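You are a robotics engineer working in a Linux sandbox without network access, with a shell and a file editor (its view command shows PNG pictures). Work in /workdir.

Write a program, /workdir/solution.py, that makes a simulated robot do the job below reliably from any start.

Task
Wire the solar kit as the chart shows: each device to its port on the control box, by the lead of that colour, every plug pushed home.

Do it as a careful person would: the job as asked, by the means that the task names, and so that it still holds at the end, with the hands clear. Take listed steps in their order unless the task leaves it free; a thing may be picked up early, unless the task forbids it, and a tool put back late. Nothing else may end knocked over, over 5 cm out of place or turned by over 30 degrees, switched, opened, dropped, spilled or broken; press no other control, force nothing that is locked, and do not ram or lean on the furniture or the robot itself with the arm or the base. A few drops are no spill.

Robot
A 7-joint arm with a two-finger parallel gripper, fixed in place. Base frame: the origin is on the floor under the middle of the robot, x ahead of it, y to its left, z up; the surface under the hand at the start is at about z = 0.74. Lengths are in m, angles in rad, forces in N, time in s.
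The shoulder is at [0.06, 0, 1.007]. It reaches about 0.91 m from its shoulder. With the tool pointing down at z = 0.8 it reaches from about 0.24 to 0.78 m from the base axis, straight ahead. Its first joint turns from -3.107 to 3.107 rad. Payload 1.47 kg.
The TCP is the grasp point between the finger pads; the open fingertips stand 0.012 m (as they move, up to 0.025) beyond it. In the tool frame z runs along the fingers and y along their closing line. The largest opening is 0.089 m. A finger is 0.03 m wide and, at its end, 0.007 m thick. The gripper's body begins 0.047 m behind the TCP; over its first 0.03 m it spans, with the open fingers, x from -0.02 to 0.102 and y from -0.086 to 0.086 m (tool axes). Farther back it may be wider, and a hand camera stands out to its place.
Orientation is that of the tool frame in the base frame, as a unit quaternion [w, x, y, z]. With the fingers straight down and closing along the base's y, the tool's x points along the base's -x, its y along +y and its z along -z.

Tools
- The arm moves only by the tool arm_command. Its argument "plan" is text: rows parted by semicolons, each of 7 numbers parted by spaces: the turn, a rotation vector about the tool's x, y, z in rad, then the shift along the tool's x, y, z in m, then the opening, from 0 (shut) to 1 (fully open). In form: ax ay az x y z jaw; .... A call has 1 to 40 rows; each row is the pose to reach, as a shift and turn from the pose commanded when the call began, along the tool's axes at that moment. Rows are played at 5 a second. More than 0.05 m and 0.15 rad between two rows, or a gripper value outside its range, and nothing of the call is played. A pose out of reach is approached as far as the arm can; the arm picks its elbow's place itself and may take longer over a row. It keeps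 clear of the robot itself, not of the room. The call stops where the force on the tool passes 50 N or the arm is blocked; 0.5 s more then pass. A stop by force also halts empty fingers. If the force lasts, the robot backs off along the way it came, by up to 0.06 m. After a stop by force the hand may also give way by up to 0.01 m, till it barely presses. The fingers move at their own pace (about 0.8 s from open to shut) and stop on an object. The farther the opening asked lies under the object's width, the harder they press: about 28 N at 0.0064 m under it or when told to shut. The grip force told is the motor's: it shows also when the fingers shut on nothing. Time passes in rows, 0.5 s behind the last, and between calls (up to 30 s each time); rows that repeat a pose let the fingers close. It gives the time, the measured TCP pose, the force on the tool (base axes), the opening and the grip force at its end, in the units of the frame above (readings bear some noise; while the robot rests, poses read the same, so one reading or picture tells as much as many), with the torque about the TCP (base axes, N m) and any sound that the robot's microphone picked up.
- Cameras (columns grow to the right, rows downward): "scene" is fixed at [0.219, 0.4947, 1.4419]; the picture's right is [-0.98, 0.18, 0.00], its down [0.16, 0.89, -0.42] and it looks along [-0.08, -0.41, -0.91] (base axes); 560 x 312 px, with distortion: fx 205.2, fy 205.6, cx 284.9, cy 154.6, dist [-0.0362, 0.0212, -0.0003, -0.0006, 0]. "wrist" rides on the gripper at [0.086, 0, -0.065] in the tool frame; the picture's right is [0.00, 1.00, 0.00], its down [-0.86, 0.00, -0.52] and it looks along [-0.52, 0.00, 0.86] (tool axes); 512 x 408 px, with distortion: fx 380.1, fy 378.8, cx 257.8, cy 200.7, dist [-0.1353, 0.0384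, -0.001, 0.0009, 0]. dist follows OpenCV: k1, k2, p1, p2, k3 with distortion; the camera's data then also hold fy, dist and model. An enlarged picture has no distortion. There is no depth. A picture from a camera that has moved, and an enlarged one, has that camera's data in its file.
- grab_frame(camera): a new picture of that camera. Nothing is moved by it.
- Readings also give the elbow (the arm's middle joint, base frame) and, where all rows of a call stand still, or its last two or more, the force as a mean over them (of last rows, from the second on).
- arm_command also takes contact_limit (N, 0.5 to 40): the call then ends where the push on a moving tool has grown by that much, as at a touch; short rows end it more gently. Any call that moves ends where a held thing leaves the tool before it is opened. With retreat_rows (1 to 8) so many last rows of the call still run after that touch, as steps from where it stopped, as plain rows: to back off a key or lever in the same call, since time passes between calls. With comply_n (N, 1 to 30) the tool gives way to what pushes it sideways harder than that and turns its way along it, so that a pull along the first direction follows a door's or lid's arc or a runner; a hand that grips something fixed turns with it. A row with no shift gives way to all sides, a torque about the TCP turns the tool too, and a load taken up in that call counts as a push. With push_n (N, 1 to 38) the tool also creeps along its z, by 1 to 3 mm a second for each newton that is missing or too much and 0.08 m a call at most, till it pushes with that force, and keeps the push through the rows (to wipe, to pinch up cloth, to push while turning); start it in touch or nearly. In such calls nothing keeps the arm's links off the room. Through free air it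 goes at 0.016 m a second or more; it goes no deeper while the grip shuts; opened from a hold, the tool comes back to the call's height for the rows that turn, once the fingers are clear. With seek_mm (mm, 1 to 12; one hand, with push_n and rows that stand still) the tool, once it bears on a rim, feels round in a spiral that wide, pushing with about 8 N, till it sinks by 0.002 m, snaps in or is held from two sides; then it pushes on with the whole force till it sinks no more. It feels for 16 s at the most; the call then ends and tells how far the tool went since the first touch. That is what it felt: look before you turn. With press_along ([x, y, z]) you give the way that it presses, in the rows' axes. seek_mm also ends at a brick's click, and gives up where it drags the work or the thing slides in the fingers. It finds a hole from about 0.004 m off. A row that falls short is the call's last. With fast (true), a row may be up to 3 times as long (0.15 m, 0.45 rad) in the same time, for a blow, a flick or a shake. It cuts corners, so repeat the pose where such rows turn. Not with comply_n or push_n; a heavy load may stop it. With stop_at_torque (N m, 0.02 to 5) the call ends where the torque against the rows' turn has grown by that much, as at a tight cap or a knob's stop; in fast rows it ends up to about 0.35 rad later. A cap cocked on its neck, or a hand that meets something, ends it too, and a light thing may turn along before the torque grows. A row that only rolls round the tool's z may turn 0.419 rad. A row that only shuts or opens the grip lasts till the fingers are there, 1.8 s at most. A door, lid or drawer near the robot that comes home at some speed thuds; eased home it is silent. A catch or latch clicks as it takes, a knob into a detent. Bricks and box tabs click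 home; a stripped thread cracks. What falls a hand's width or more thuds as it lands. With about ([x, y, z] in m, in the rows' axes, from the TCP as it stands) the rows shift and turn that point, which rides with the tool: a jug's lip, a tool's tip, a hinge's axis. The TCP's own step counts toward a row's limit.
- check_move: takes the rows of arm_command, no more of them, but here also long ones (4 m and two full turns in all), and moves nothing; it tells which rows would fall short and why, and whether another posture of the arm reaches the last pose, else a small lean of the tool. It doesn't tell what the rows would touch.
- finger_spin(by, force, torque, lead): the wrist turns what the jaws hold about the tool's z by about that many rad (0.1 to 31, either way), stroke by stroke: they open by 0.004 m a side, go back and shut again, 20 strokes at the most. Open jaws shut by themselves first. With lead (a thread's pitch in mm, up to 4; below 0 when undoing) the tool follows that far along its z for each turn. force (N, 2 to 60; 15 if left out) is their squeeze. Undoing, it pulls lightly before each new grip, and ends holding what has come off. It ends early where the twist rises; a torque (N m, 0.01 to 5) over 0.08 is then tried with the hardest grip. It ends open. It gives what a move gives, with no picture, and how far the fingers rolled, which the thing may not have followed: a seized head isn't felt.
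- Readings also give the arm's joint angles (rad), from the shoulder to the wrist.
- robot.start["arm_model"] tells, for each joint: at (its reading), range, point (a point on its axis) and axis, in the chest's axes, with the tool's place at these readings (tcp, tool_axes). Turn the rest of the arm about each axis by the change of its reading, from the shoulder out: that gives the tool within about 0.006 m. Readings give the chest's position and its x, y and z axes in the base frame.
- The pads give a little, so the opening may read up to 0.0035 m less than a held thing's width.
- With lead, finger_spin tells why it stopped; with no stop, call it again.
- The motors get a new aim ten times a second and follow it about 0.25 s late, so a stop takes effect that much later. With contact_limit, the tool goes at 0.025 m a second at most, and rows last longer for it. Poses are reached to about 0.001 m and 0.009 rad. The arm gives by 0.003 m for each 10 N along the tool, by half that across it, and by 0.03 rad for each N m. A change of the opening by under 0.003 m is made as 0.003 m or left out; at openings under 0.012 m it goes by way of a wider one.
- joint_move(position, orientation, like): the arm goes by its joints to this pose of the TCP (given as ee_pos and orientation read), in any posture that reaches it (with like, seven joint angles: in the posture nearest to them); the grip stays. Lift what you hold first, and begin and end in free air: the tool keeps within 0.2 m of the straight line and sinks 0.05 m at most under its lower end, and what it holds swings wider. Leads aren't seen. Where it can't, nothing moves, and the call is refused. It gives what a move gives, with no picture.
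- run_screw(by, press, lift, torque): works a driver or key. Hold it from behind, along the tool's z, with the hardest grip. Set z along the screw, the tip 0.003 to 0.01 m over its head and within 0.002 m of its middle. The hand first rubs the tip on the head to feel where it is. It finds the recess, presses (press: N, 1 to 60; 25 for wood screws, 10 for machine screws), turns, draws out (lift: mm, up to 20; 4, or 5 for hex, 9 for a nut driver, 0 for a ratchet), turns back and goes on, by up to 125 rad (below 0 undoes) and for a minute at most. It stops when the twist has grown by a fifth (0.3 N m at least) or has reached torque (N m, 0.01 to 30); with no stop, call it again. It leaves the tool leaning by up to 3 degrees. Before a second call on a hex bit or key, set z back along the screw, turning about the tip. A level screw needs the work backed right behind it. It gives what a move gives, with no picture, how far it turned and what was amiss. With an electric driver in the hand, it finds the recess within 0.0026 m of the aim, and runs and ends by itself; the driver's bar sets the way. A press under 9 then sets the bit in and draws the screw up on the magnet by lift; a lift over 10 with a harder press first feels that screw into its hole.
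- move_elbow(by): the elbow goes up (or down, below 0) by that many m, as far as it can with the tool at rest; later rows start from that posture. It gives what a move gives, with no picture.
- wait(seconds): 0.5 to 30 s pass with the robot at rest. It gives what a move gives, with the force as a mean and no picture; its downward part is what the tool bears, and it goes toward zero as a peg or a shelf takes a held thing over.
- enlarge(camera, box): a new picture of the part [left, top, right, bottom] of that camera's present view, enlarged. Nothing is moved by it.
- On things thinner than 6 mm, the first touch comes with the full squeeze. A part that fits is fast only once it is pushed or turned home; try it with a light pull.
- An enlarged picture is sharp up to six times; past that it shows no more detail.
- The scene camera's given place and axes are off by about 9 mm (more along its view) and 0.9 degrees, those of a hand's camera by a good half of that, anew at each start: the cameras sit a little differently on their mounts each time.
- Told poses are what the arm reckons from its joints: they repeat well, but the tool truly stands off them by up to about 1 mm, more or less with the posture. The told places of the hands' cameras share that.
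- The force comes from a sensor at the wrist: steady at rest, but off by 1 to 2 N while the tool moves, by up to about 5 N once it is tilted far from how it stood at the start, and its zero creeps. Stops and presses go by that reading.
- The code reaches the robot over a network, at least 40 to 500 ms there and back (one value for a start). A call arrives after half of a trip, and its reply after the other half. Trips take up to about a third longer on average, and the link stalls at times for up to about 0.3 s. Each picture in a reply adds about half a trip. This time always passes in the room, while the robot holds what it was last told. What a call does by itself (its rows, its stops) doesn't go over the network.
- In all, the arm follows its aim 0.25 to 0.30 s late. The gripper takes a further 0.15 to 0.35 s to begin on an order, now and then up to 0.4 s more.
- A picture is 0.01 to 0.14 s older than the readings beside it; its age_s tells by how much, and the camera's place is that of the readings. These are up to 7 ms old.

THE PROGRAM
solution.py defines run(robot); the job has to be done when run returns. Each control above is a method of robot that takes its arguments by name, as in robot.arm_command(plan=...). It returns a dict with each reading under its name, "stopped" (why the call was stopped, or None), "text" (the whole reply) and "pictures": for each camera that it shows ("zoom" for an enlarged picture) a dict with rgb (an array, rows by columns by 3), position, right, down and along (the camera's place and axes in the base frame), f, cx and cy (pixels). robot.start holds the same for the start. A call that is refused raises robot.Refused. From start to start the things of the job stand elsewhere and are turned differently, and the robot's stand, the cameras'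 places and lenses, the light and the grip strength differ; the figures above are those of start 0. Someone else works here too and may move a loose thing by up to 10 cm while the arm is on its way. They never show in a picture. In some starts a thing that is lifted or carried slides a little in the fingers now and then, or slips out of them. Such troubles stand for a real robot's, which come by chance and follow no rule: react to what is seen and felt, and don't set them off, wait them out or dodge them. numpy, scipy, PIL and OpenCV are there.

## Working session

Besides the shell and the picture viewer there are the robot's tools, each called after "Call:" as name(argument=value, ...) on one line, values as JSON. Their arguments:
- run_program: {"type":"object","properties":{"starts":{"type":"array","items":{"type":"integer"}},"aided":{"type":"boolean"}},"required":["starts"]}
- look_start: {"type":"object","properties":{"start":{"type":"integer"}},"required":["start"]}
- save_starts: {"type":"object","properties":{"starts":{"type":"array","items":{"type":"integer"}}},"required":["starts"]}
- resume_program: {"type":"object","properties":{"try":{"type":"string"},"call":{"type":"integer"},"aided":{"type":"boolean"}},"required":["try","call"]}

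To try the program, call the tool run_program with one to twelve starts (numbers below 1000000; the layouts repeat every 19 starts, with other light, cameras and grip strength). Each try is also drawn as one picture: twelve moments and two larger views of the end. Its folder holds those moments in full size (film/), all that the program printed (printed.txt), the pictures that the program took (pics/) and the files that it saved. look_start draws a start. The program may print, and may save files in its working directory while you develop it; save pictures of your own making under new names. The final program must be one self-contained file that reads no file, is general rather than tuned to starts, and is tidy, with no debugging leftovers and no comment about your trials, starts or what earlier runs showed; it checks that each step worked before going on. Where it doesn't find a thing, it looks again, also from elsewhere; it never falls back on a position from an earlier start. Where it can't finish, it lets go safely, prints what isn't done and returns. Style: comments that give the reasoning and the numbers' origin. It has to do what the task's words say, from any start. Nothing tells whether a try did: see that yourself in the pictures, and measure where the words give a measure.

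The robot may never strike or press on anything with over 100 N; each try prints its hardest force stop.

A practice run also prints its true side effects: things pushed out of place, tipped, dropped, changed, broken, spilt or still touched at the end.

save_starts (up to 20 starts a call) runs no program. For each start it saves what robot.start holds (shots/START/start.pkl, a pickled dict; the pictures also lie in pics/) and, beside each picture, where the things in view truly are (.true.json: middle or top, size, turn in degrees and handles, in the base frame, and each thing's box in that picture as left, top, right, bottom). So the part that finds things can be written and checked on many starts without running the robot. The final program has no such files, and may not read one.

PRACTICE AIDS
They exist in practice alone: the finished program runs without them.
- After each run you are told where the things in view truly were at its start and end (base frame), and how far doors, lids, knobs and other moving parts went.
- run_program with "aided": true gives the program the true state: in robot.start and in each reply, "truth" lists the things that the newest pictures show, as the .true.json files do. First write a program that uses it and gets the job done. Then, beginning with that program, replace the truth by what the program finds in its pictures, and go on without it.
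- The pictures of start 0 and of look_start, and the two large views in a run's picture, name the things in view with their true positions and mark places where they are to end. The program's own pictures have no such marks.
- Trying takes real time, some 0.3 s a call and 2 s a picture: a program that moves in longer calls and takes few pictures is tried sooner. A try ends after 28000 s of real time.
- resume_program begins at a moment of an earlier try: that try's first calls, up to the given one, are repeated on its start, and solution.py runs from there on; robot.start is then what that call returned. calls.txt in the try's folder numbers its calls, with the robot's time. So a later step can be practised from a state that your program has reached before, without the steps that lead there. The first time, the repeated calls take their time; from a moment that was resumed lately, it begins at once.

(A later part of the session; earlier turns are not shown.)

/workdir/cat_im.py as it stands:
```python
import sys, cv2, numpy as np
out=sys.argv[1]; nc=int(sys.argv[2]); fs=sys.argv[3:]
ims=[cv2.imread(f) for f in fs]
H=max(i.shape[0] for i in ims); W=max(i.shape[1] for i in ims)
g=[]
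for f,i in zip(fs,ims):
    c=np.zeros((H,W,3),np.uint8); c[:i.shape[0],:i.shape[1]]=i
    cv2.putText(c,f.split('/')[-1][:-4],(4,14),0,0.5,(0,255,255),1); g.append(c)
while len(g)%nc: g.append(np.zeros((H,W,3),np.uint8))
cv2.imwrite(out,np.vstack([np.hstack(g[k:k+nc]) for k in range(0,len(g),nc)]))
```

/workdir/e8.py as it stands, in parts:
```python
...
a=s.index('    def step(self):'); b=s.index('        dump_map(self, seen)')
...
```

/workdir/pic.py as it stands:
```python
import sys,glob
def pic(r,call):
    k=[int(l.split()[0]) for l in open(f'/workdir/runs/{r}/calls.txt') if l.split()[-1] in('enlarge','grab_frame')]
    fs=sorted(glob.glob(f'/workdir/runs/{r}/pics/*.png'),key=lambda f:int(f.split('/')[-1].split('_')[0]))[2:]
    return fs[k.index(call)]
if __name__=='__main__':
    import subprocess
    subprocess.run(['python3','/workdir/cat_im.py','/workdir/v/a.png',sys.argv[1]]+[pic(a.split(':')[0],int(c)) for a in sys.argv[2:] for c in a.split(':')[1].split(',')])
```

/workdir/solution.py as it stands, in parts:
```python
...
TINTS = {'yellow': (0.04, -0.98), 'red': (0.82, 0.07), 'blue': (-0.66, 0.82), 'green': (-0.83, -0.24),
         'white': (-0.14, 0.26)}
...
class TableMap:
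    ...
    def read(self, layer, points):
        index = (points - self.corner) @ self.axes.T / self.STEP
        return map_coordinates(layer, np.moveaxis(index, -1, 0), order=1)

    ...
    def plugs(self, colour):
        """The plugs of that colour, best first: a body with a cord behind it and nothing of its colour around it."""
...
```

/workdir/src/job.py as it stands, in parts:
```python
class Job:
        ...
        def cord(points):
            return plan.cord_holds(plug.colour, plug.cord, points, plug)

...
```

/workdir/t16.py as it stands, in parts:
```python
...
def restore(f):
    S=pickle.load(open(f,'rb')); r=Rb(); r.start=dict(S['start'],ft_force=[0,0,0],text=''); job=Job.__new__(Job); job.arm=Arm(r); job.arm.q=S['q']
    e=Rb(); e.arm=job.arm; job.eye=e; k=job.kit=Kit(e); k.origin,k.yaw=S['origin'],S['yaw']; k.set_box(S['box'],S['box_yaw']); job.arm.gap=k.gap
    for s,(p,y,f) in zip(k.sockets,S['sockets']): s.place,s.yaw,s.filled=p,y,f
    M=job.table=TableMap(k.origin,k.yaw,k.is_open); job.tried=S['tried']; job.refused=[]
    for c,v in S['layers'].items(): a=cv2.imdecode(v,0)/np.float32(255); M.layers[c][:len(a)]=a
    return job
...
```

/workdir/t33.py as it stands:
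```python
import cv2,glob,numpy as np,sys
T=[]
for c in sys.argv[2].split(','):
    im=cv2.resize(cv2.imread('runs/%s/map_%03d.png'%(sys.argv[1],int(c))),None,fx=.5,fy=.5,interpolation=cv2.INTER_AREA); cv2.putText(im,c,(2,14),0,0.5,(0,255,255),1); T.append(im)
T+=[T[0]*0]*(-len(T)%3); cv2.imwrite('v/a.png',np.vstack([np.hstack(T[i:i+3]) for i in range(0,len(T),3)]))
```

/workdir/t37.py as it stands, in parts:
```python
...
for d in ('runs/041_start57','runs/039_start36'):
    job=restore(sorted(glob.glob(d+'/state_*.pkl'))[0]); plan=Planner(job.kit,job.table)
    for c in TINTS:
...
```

View /workdir/v/a.png

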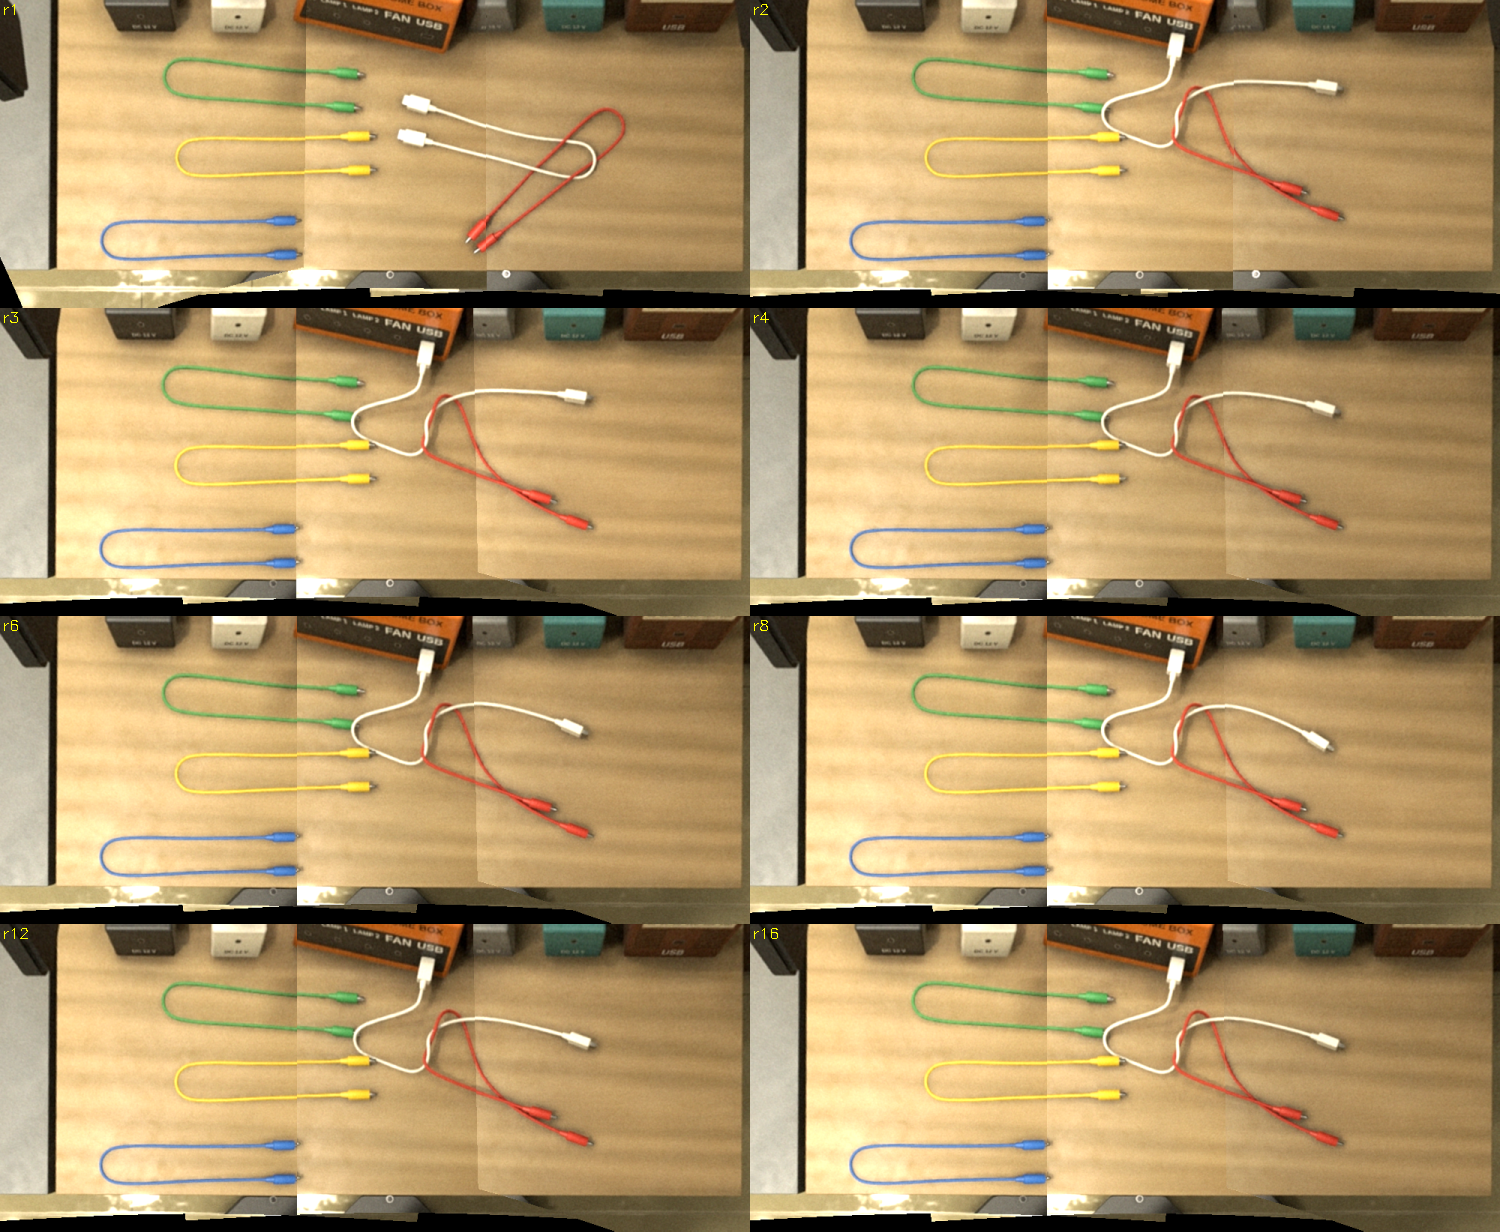

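```bash
cd /workdir && python3 t40.py 046_start97 0.44,0.485,45 29,30,31,32,35,36,37,45 && cp v/a.png v/b.png && python3 - <<'EOF'
from pic import pic
import cv2,numpy as np
L=[l.split() for l in open('runs/046_start97/calls.txt')]; G=[int(l[0]) for l in L if l[-1]=='grab_frame']
print(G[:12])
for c in G[1:7]: print(c,pic('046_start97',c))
ims=[cv2.imread(pic('046_start97',c)) for c in G[1:7]]
cv2.imwrite('v/a.png',np.vstack([np.hstack(ims[:3]),np.hstack(ims[3:])]))
EOF
```

```text
[2, 24, 26, 28, 65, 67, 69, 83, 85, 87, 99, 101]
24 /workdir/runs/046_start97/pics/032_wrist.png
26 /workdir/runs/046_start97/pics/034_wrist.png
28 /workdir/runs/046_start97/pics/037_wrist.png
65 /workdir/runs/046_start97/pics/083_wrist.png
67 /workdir/runs/046_start97/pics/086_wrist.png
69 /workdir/runs/046_start97/pics/088_wrist.png
```

View /workdir/v/b.png

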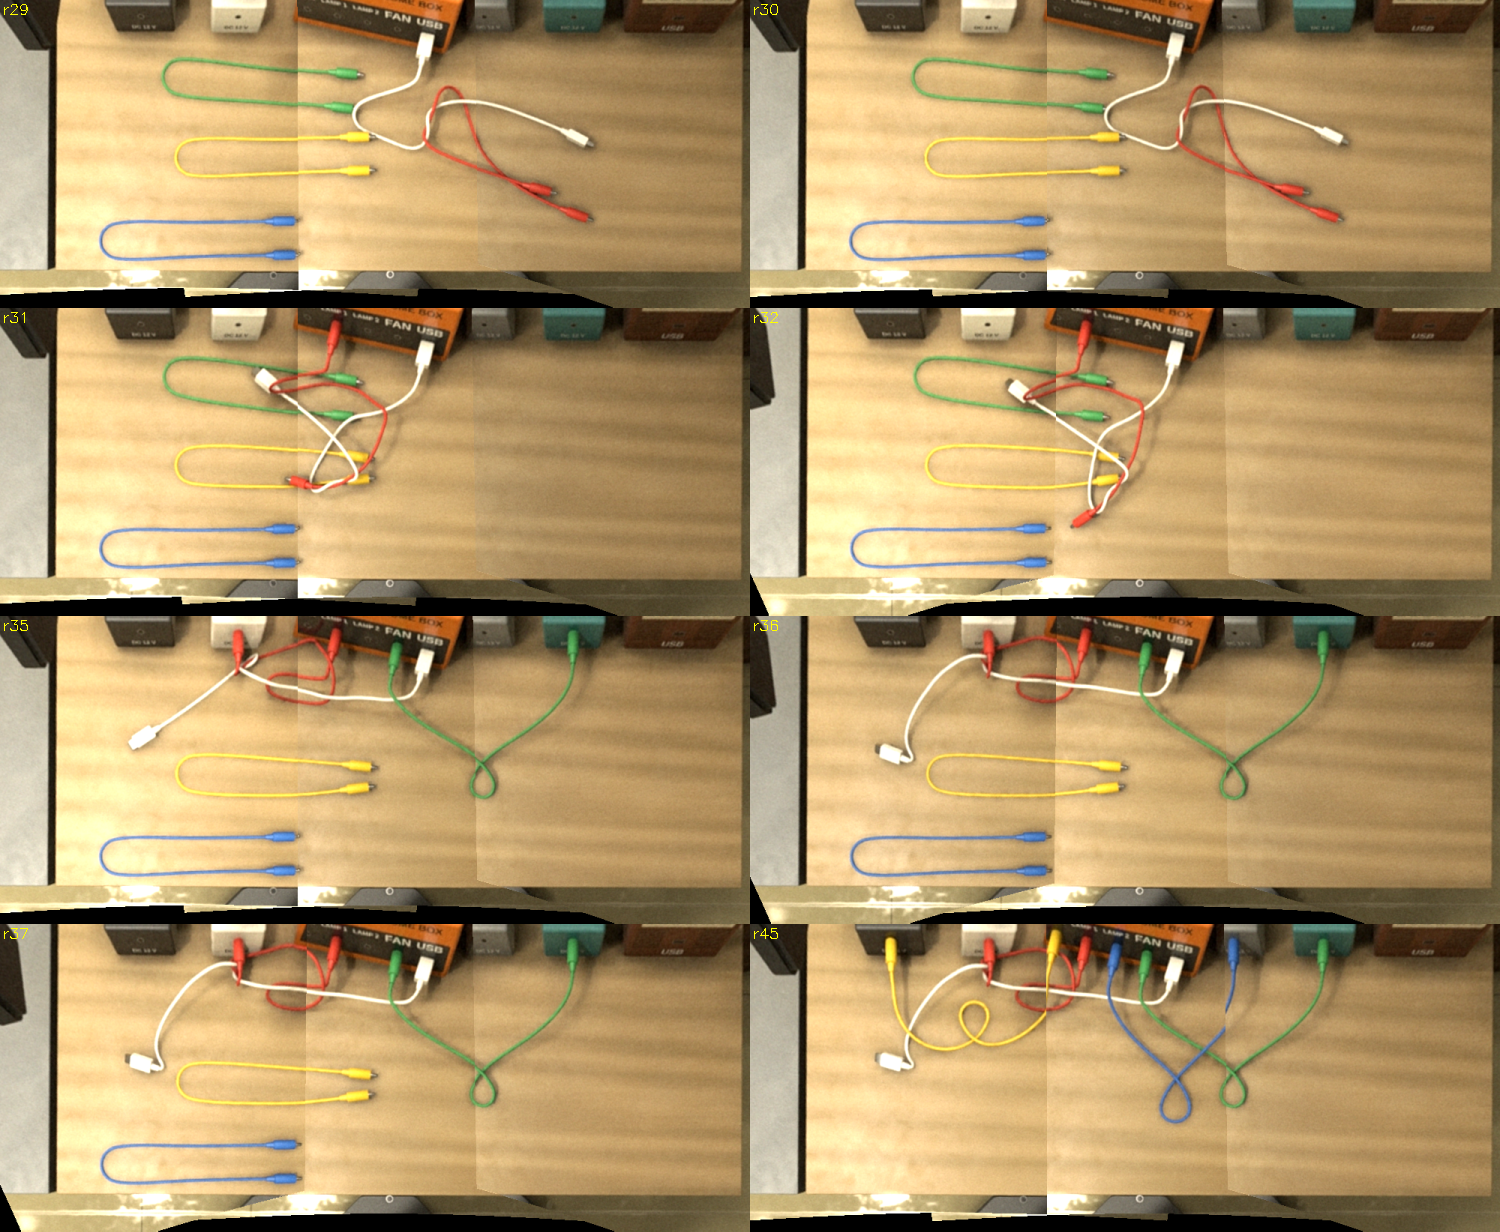

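View /workdir/v/a.png

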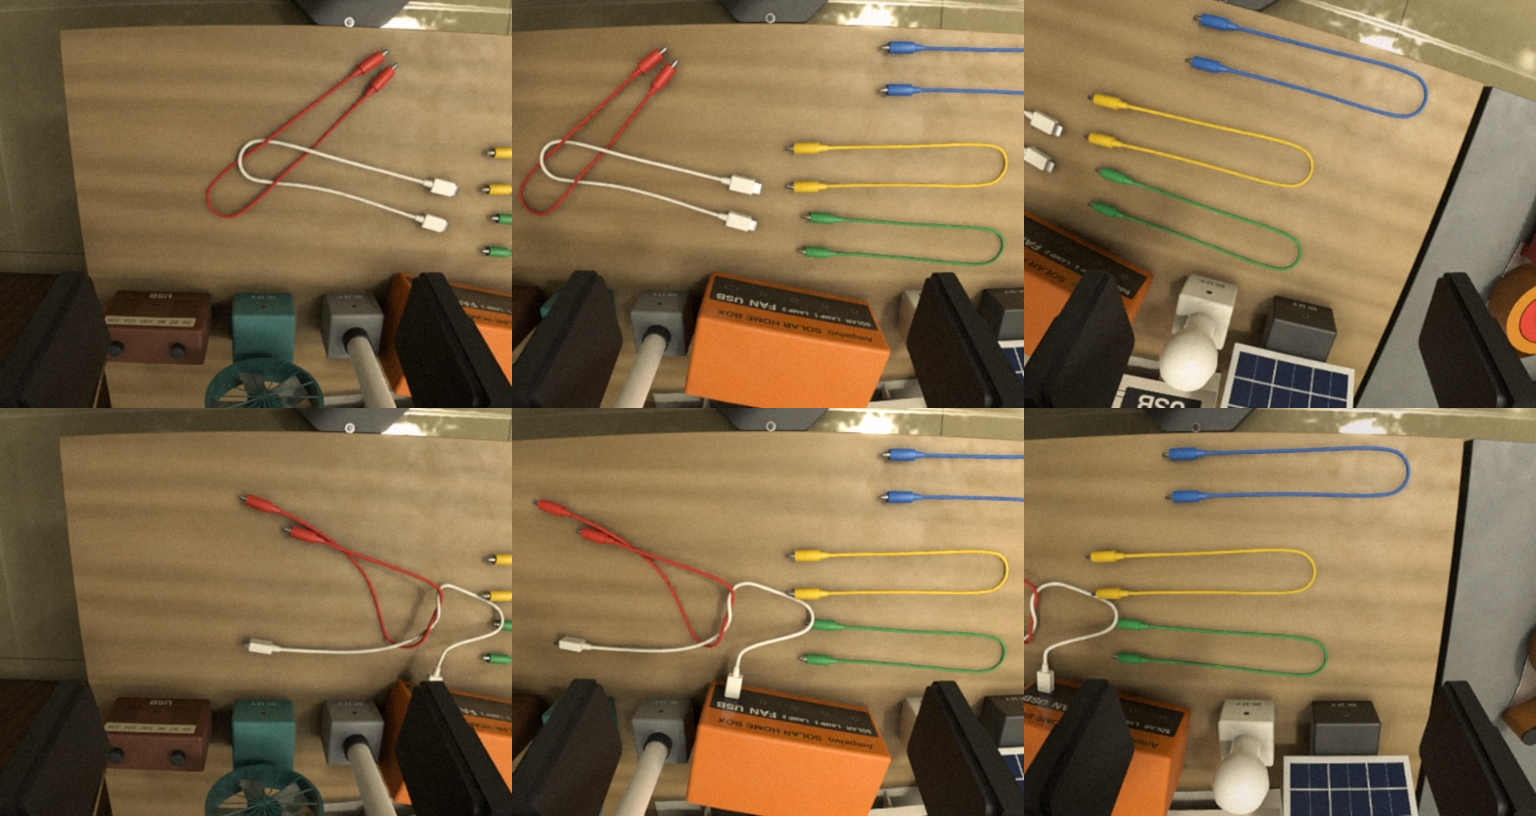

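```bash
cd /workdir && python3 - <<'EOF'
import cv2,numpy as np
a=cv2.imread('runs/046_start97/pics/032_wrist.png')[120:220,195:335]; b=cv2.imread('runs/046_start97/pics/083_wrist.png')[160:260,350:490]
cv2.imwrite('v/a.png',np.hstack([cv2.resize(i,None,fx=5,fy=5,interpolation=cv2.INTER_CUBIC) for i in (a,b)]))
EOF
ls runs | grep -E "start(2|21|40|59)$"; for r in $(ls runs | grep -E "start(21|40|59)$"); do echo $r; grep -E "^>>|^   (white|red) 2" runs/$r/log.txt | head -12 | cut -c1-130; done
```

```text
013_start2
025_start21
026_start21
028_start21
029_start21
030_start40
041_start59
025_start21
   red 2 [(-0.265, -0.145, 2.4, 1.42), (-0.281, -0.159, 2.2, 1.41)]
   white 2 [(-0.142, -0.06, 1.3, 1.44), (-0.097, -0.066, 1.3, 1.42)]
>> plug in green [-0.102   0.0334] FAN port t 65.1 call 28 real 68
   red 2 [(-0.265, -0.145, 2.4, 1.41), (-0.281, -0.159, 2.2, 1.41)]
   white 2 [(-0.142, -0.06, 1.3, 1.44), (-0.097, -0.066, 1.3, 1.42)]
>> plug in green [-0.1986 -0.34  ] desk fan t 168.3 call 66 real 289
   red 2 [(-0.265, -0.145, 2.4, 1.41), (-0.281, -0.158, 2.2, 1.41)]
   white 2 [(-0.132, -0.065, 1.2, 1.43), (-0.097, -0.065, 1.3, 1.41)]
>> plug in yellow [-0.186   0.0131] SOLAR port t 232.0 call 100 real 427
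   red 2 [(-0.265, -0.144, 2.4, 1.42), (-0.281, -0.157, 2.2, 1.41)]
   white 2 [(-0.132, -0.065, 1.2, 1.43), (-0.097, -0.066, 1.3, 1.41)]
>> plug in yellow [-0.1423  0.3155] solar panel t 325.5 call 139 real 613
026_start21
028_start21
029_start21
030_start40
   red 2 [(-0.264, -0.145, 2.4, 1.41), (-0.281, -0.159, 2.2, 1.41)]
   white 2 [(-0.142, -0.061, 1.3, 1.44), (-0.097, -0.066, 1.3, 1.43)]
>> plug in green [-0.1018  0.0338] FAN port t 52.4 call 27 real 42
   red 2 [(-0.281, -0.158, 2.2, 1.41), (-0.265, -0.145, 2.4, 1.41)]
   white 2 [(-0.097, -0.065, 1.3, 1.43), (-0.143, -0.061, 1.3, 1.35)]
>> plug in green [-0.2163 -0.3192] desk fan t 130.1 call 64 real 204
   red 2 [(-0.28, -0.158, 2.2, 1.42), (-0.264, -0.145, 2.4, 1.41)]
   white 2 [(-0.096, -0.065, 1.2, 1.43), (-0.141, -0.059, 1.3, 1.41)]
>> plug in yellow [-0.1855  0.013 ] SOLAR port t 185.3 call 99 real 315
   red 2 [(-0.281, -0.157, 2.2, 1.43), (-0.265, -0.144, 2.4, 1.42)]
   white 2 [(-0.097, -0.065, 1.3, 1.43), (-0.142, -0.06, 1.3, 1.4)]
>> plug in yellow [-0.137   0.3018] solar panel t 262.8 call 138 real 471
041_start59
   red 2 [(-0.283, -0.16, 2.2, 1.41), (-0.266, -0.146, 2.4, 1.41)]
   white 2 [(-0.143, -0.062, 1.3, 1.43), (-0.098, -0.067, 1.2, 1.42)]
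>> plug in green [-0.1023  0.0311] FAN port t 52.1 call 27 real 36
   red 2 [(-0.266, -0.146, 2.4, 1.42), (-0.282, -0.159, 2.3, 1.38)]
   white 2 [(-0.098, -0.067, 1.2, 1.42), (-0.143, -0.062, 1.3, 1.26)]
>> move by body green [-0.2015 -0.304 ]  t 134.1 call 65 real 178
   red 2 [(-0.266, -0.146, 2.4, 1.41), (-0.283, -0.158, 2.2, 1.37)]
   white 2 [(-0.098, -0.069, 1.2, 1.42), (-0.143, -0.061, 1.3, 1.29)]
>> plug in green [-0.2267 -0.3287] desk fan t 163.4 call 82 real 210
   red 2 [(-0.266, -0.146, 2.4, 1.41), (-0.283, -0.157, 2.2, 1.39)]
   white 2 [(-0.098, -0.068, 1.2, 1.42), (-0.143, -0.06, 1.3, 1.41)]
>> plug in yellow [-0.1863  0.0119] SOLAR port t 222.2 call 119 real 306grep: runs/026_start21/log.txt: No such file or directory
grep: runs/028_start21/log.txt: No such file or directory
```

View /workdir/v/a.png

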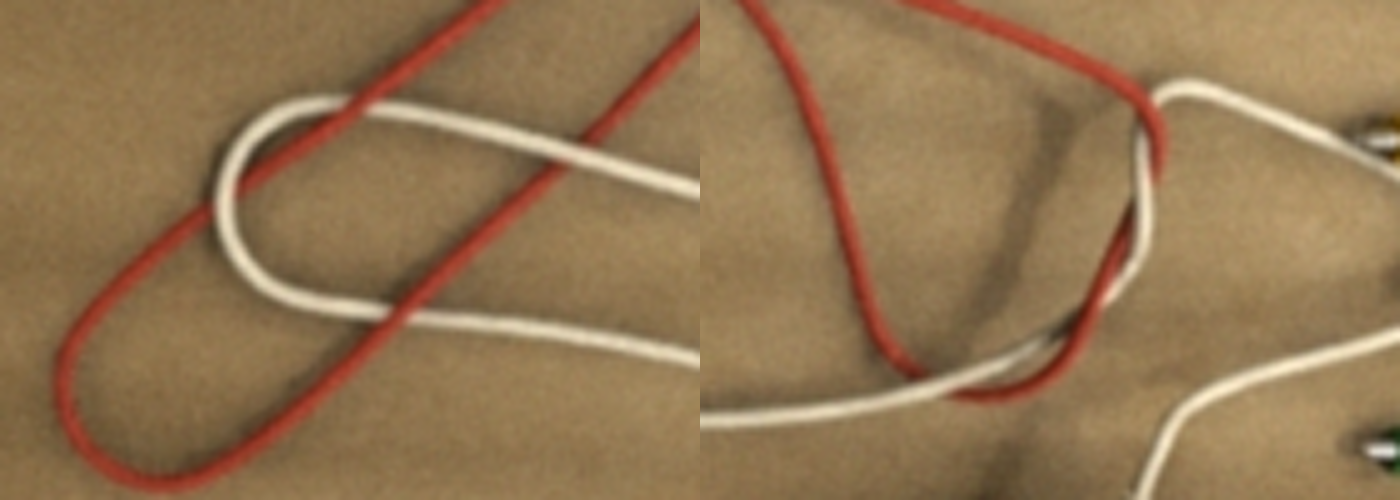

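```bash
cd /workdir && for r in 030_start40 041_start59; do echo $r; grep -E "^>>|stop: stopped in row [0-9]+: the force on the tool ch.*\] \[|opening 0.01[01]|THUD|thud" runs/$r/log.txt | grep -E "^>>|opening|hud" | tail -12 | cut -c1-100; done; ls runs/041_start59/map* | tr '\n' ' '; ls runs/030_start40/map* | tr '\n' ' '
```

```text
030_start40
>> move by body white [-0.1272  0.3162]  t 1642.9 call 706 real 3011
>> move by cord white [-0.1383  0.3059]  t 1686.2 call 725 real 3057
>> move by body white [-0.2532  0.1475]  t 1759.5 call 747 real 3197
    opening 0.0107
>> move by body white [-0.2667  0.1605]  t 1796.0 call 765 real 3239
    opening 0.0111
>> move by cord white [-0.1541  0.3182]  t 1832.8 call 783 real 3280
>> move by body white [-0.3234  0.2872]  t 1906.8 call 805 real 3422
>> move by cord white [-0.3231  0.2885]  t 1939.7 call 819 real 3459
>> move by body white [-0.1437  0.223 ]  t 2011.4 call 843 real 3582
>> move by body white [-0.1982  0.0407]  t 2075.2 call 864 real 3710
    opening 0.0111
041_start59
>> plug in yellow [-0.1863  0.0119] SOLAR port t 222.2 call 119 real 306
>> plug in blue [-0.2517  0.1131] LAMP 2 port t 298.2 call 157 real 440
>> plug in blue [-0.0672 -0.2194] tube lamp t 384.1 call 197 real 590
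>> plug in white [-0.0982 -0.0678] USB port t 436.1 call 232 real 669
>> plug in white [-0.1629 -0.2995] radio t 522.3 call 270 real 862
>> drag yellow [-0.1385  0.3007]  t 600.9 call 317 real 1026
>> plug in yellow [-0.1353  0.2088] solar panel t 641.9 call 335 real 1072
>> move by body red [-0.2112 -0.1268]  t 702.1 call 368 real 1178
>> move by body red [-0.1767 -0.1248]  t 728.7 call 381 real 1217
>> drag red [-0.1767 -0.1247]  t 754.2 call 394 real 1247
>> plug in red [-0.3029 -0.1149] LAMP 1 port t 804.2 call 413 real 1381
>> plug in red [-0.161   0.2454] round lamp t 885.7 call 452 real 1598
runs/041_start59/map_027.png runs/041_start59/map_065.png runs/041_start59/map_082.png runs/041_start59/map_119.png runs/041_start59/map_157.png runs/041_start59/map_197.png runs/041_start59/map_232.png runs/041_start59/map_270.png runs/041_start59/map_317.png runs/041_start59/map_335.png runs/041_start59/map_368.png runs/041_start59/map_381.png runs/041_start59/map_394.png runs/041_start59/map_413.png runs/041_start59/map_452.png runs/030_start40/map_027.png runs/030_start40/map_064.png runs/030_start40/map_099.png runs/030_start40/map_138.png runs/030_start40/map_177.png runs/030_start40/map_218.png runs/030_start40/map_236.png runs/030_start40/map_272.png runs/030_start40/map_336.png runs/030_start40/map_356.png runs/030_start40/map_374.png runs/030_start40/map_392.png runs/030_start40/map_413.png runs/030_start40/map_431.png runs/030_start40/map_452.png runs/030_start40/map_472.png runs/030_start40/map_491.png runs/030_start40/map_513.png runs/030_start40/map_531.png runs/030_start40/map_549.png runs/030_start40/map_570.png runs/030_start40/map_588.png runs/030_start40/map_606.png runs/030_start40/map_627.png runs/030_start40/map_647.png runs/030_start40/map_665.png runs/030_start40/map_686.png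 runs/030_start40/map_706.png runs/030_start40/map_725.png runs/030_start40/map_747.png runs/030_start40/map_765.png runs/030_start40/map_783.png runs/030_start40/map_805.png runs/030_start40/map_819.png runs/030_start40/map_843.png runs/030_start40/map_864.png 
```

```bash
cd /workdir && python3 t33.py 041_start59 232,270,317,368,394,413 && cp v/a.png v/b.png && python3 t33.py 030_start40 218,236,272,336,374,472 && python3 -c "
import cv2,numpy as np; cv2.imwrite('v/a.png',np.vstack([cv2.imread('v/b.png'),cv2.imread('v/a.png')]))"; grep -E "^>>" runs/030_start40/log.txt | sed -n 5,12p | cut -c1-90
```

```text
>> plug in blue [-0.2525  0.1147] LAMP 2 port t 330.4 call 177 real 589
>> move by body blue [-0.1879 -0.3145]  t 419.0 call 218 real 781
>> plug in blue [-0.2304 -0.29  ] tube lamp t 448.2 call 236 real 847
>> plug in white [-0.0971 -0.0668] USB port t 507.6 call 272 real 974
>> move by body white [-0.1905 -0.2507]  t 623.9 call 336 real 1407
>> move by body white [-0.2445 -0.0194]  t 692.4 call 356 real 1550
>> move by body white [-0.2613 -0.027 ]  t 728.3 call 374 real 1585
>> move by cord white [-0.247  -0.0264]  t 763.3 call 392 real 1620
```

View /workdir/v/a.png

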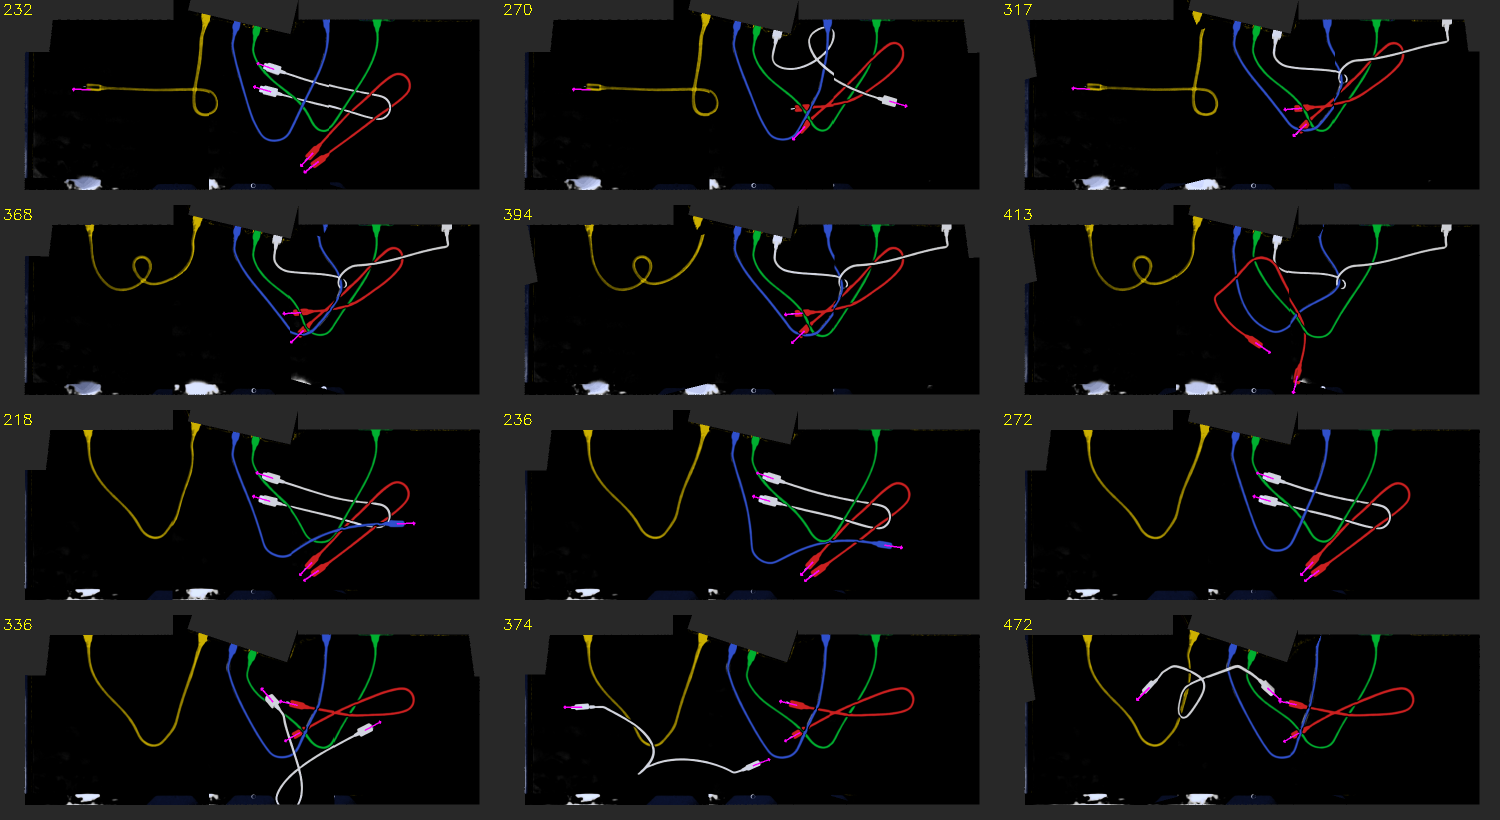

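```bash
cd /workdir && grep -c "tip over" runs/04[1-4]_start*/log.txt | grep -v ":0"; cat util.py | head -20; cat > t41.py <<'EOF'
import glob,re,sys,os
from t16 import *
def covers(M,plug):
    c=plug.cord; t=np.arange(0,len(c)-1,0.25); cord=np.stack([np.interp(t,np.arange(len(c)),c[:,k]) for k in range(3)],-1)
    hidden=cord[M.read(M.layers[plug.colour],cord)<0.3]
    return {col:int((M.read(l,hidden)>0.6).sum()) for col,l in M.layers.items() if (M.read(l,hidden)>0.6).any()}
for d in sorted(glob.glob('runs/0[34]*_start*'),key=lambda d:int(d.split('start')[1])%19):
    fs=sorted(glob.glob(d+'/state_*.pkl'))
    if not fs or int(os.path.basename(fs[0])[6:-4])>45: continue
    try: job=restore(fs[0])
    except Exception as e: print(d,'ERR',e); continue
    out=[]
    for c in TINTS:
        ps=job.table.plugs(c)[:2]
        new=[covers(job.table,p) for p in ps]; old=set().union(*[job.table.covers(p) for p in ps])
        if any(new) or old: out.append('%s<-%s old%s'%(c,[{k[0]:v for k,v in n.items()} for n in new],sorted(o[0] for o in old)))
    print(int(d.split('start')[1])%19,d[5:],'; '.join(out).replace("'",''))
EOF
sh build.sh src/plan.py src/job.py >/dev/null; python3 t41.py; cp solution_046.py solution.py
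```

```text
for f in ('head','dev','arm','see','table','kit','plan','job'): exec(open(f'/workdir/src/{f}.py').read())
import json,glob
def load(png,mount=np.zeros(6)):
    d=json.load(open(png[:-3]+'json')); d={k:(np.array(v) if isinstance(v,list) else v) for k,v in d.items()}
    d['rgb']=cv2.imread(png)[:,:,::-1].copy(); return Picture(d,np.array(mount))
0 041_start57 yellow<-[{}, {g: 8}] old[g]; red<-[{}, {w: 4}] old[w]; green<-[{y: 9}, {y: 14}] old[y]; white<-[{r: 6}, {r: 4}] old[r]
0 044_start76 yellow<-[{}, {g: 8}] old[g]; red<-[{}, {w: 4}] old[w]; green<-[{y: 12}, {y: 10}] old[y]; white<-[{r: 6}, {r: 3}] old[r]
0 043_start57 blue<-[{}, {g: 4}] old[g]; white<-[{b: 4, g: 4}, {g: 9}] old[b, g]
1 041_start58 yellow<-[{g: 30}, {g: 3}] old[g]; red<-[{}, {w: 4}] old[w]; white<-[{r: 4}, {}] old[r]
1 030_start39 yellow<-[{g: 31}, {g: 3}] old[g]; red<-[{w: 4}, {}] old[w]; white<-[{r: 3}, {}] old[r]
2 030_start40 red<-[{w: 4}, {w: 4}] old[w]; white<-[{r: 7}, {r: 6}] old[r]
2 041_start59 red<-[{w: 5}, {w: 4}] old[w]; white<-[{r: 7}, {r: 7}] old[r]
3 041_start41 yellow<-[{g: 2}, {g: 2}] old[g]
4 041_start42 yellow<-[{b: 4, g: 4}, {b: 4}] old[b, g]; blue<-[{}, {y: 1}] old[]
5 044_start43 yellow<-[{}, {g: 4}] old[g]; green<-[{}, {y: 11}] old[y]
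6 030_start25 yellow<-[{g: 66}, {}] old[g]
6 044_start44 
7 044_start45 red<-[{}, {w: 4}] old[w]; blue<-[{}, {w: 7}] old[w]; white<-[{r: 4}, {}] old[r]
8 044_start46 
8 030_start27 
10 030_start29 yellow<-[{g: 4}, {g: 4}] old[g]
11 039_start30 red<-[{w: 4}, {w: 6}] old[w]
12 030_start50 yellow<-[{b: 90}, {b: 28}] old[b]
13 039_start32 yellow<-[{}, {g: 6}] old[g]; green<-[{y: 5}, {y: 6}] old[y]
14 039_start33 yellow<-[{g: 3}, {g: 3}] old[g]
15 039_start34 yellow<-[{g: 3}, {g: 5}] old[g]; red<-[{w: 5}, {w: 4}] old[w]; green<-[{y: 16}, {}] old[y]
16 039_start35 red<-[{w: 9}, {w: 9}] old[w]; white<-[{}, {r: 3}] old[]
17 044_start55 red<-[{}, {w: 4}] old[w]; blue<-[{}, {w: 32}] old[w]; white<-[{r: 4}, {}] old[r]
17 039_start36 red<-[{w: 4}, {}] old[w]; blue<-[{w: 26}, {}] old[w]; white<-[{r: 5}, {}] old[r]
18 041_start37 green<-[{y: 17}, {y: 8}] old[y]
```

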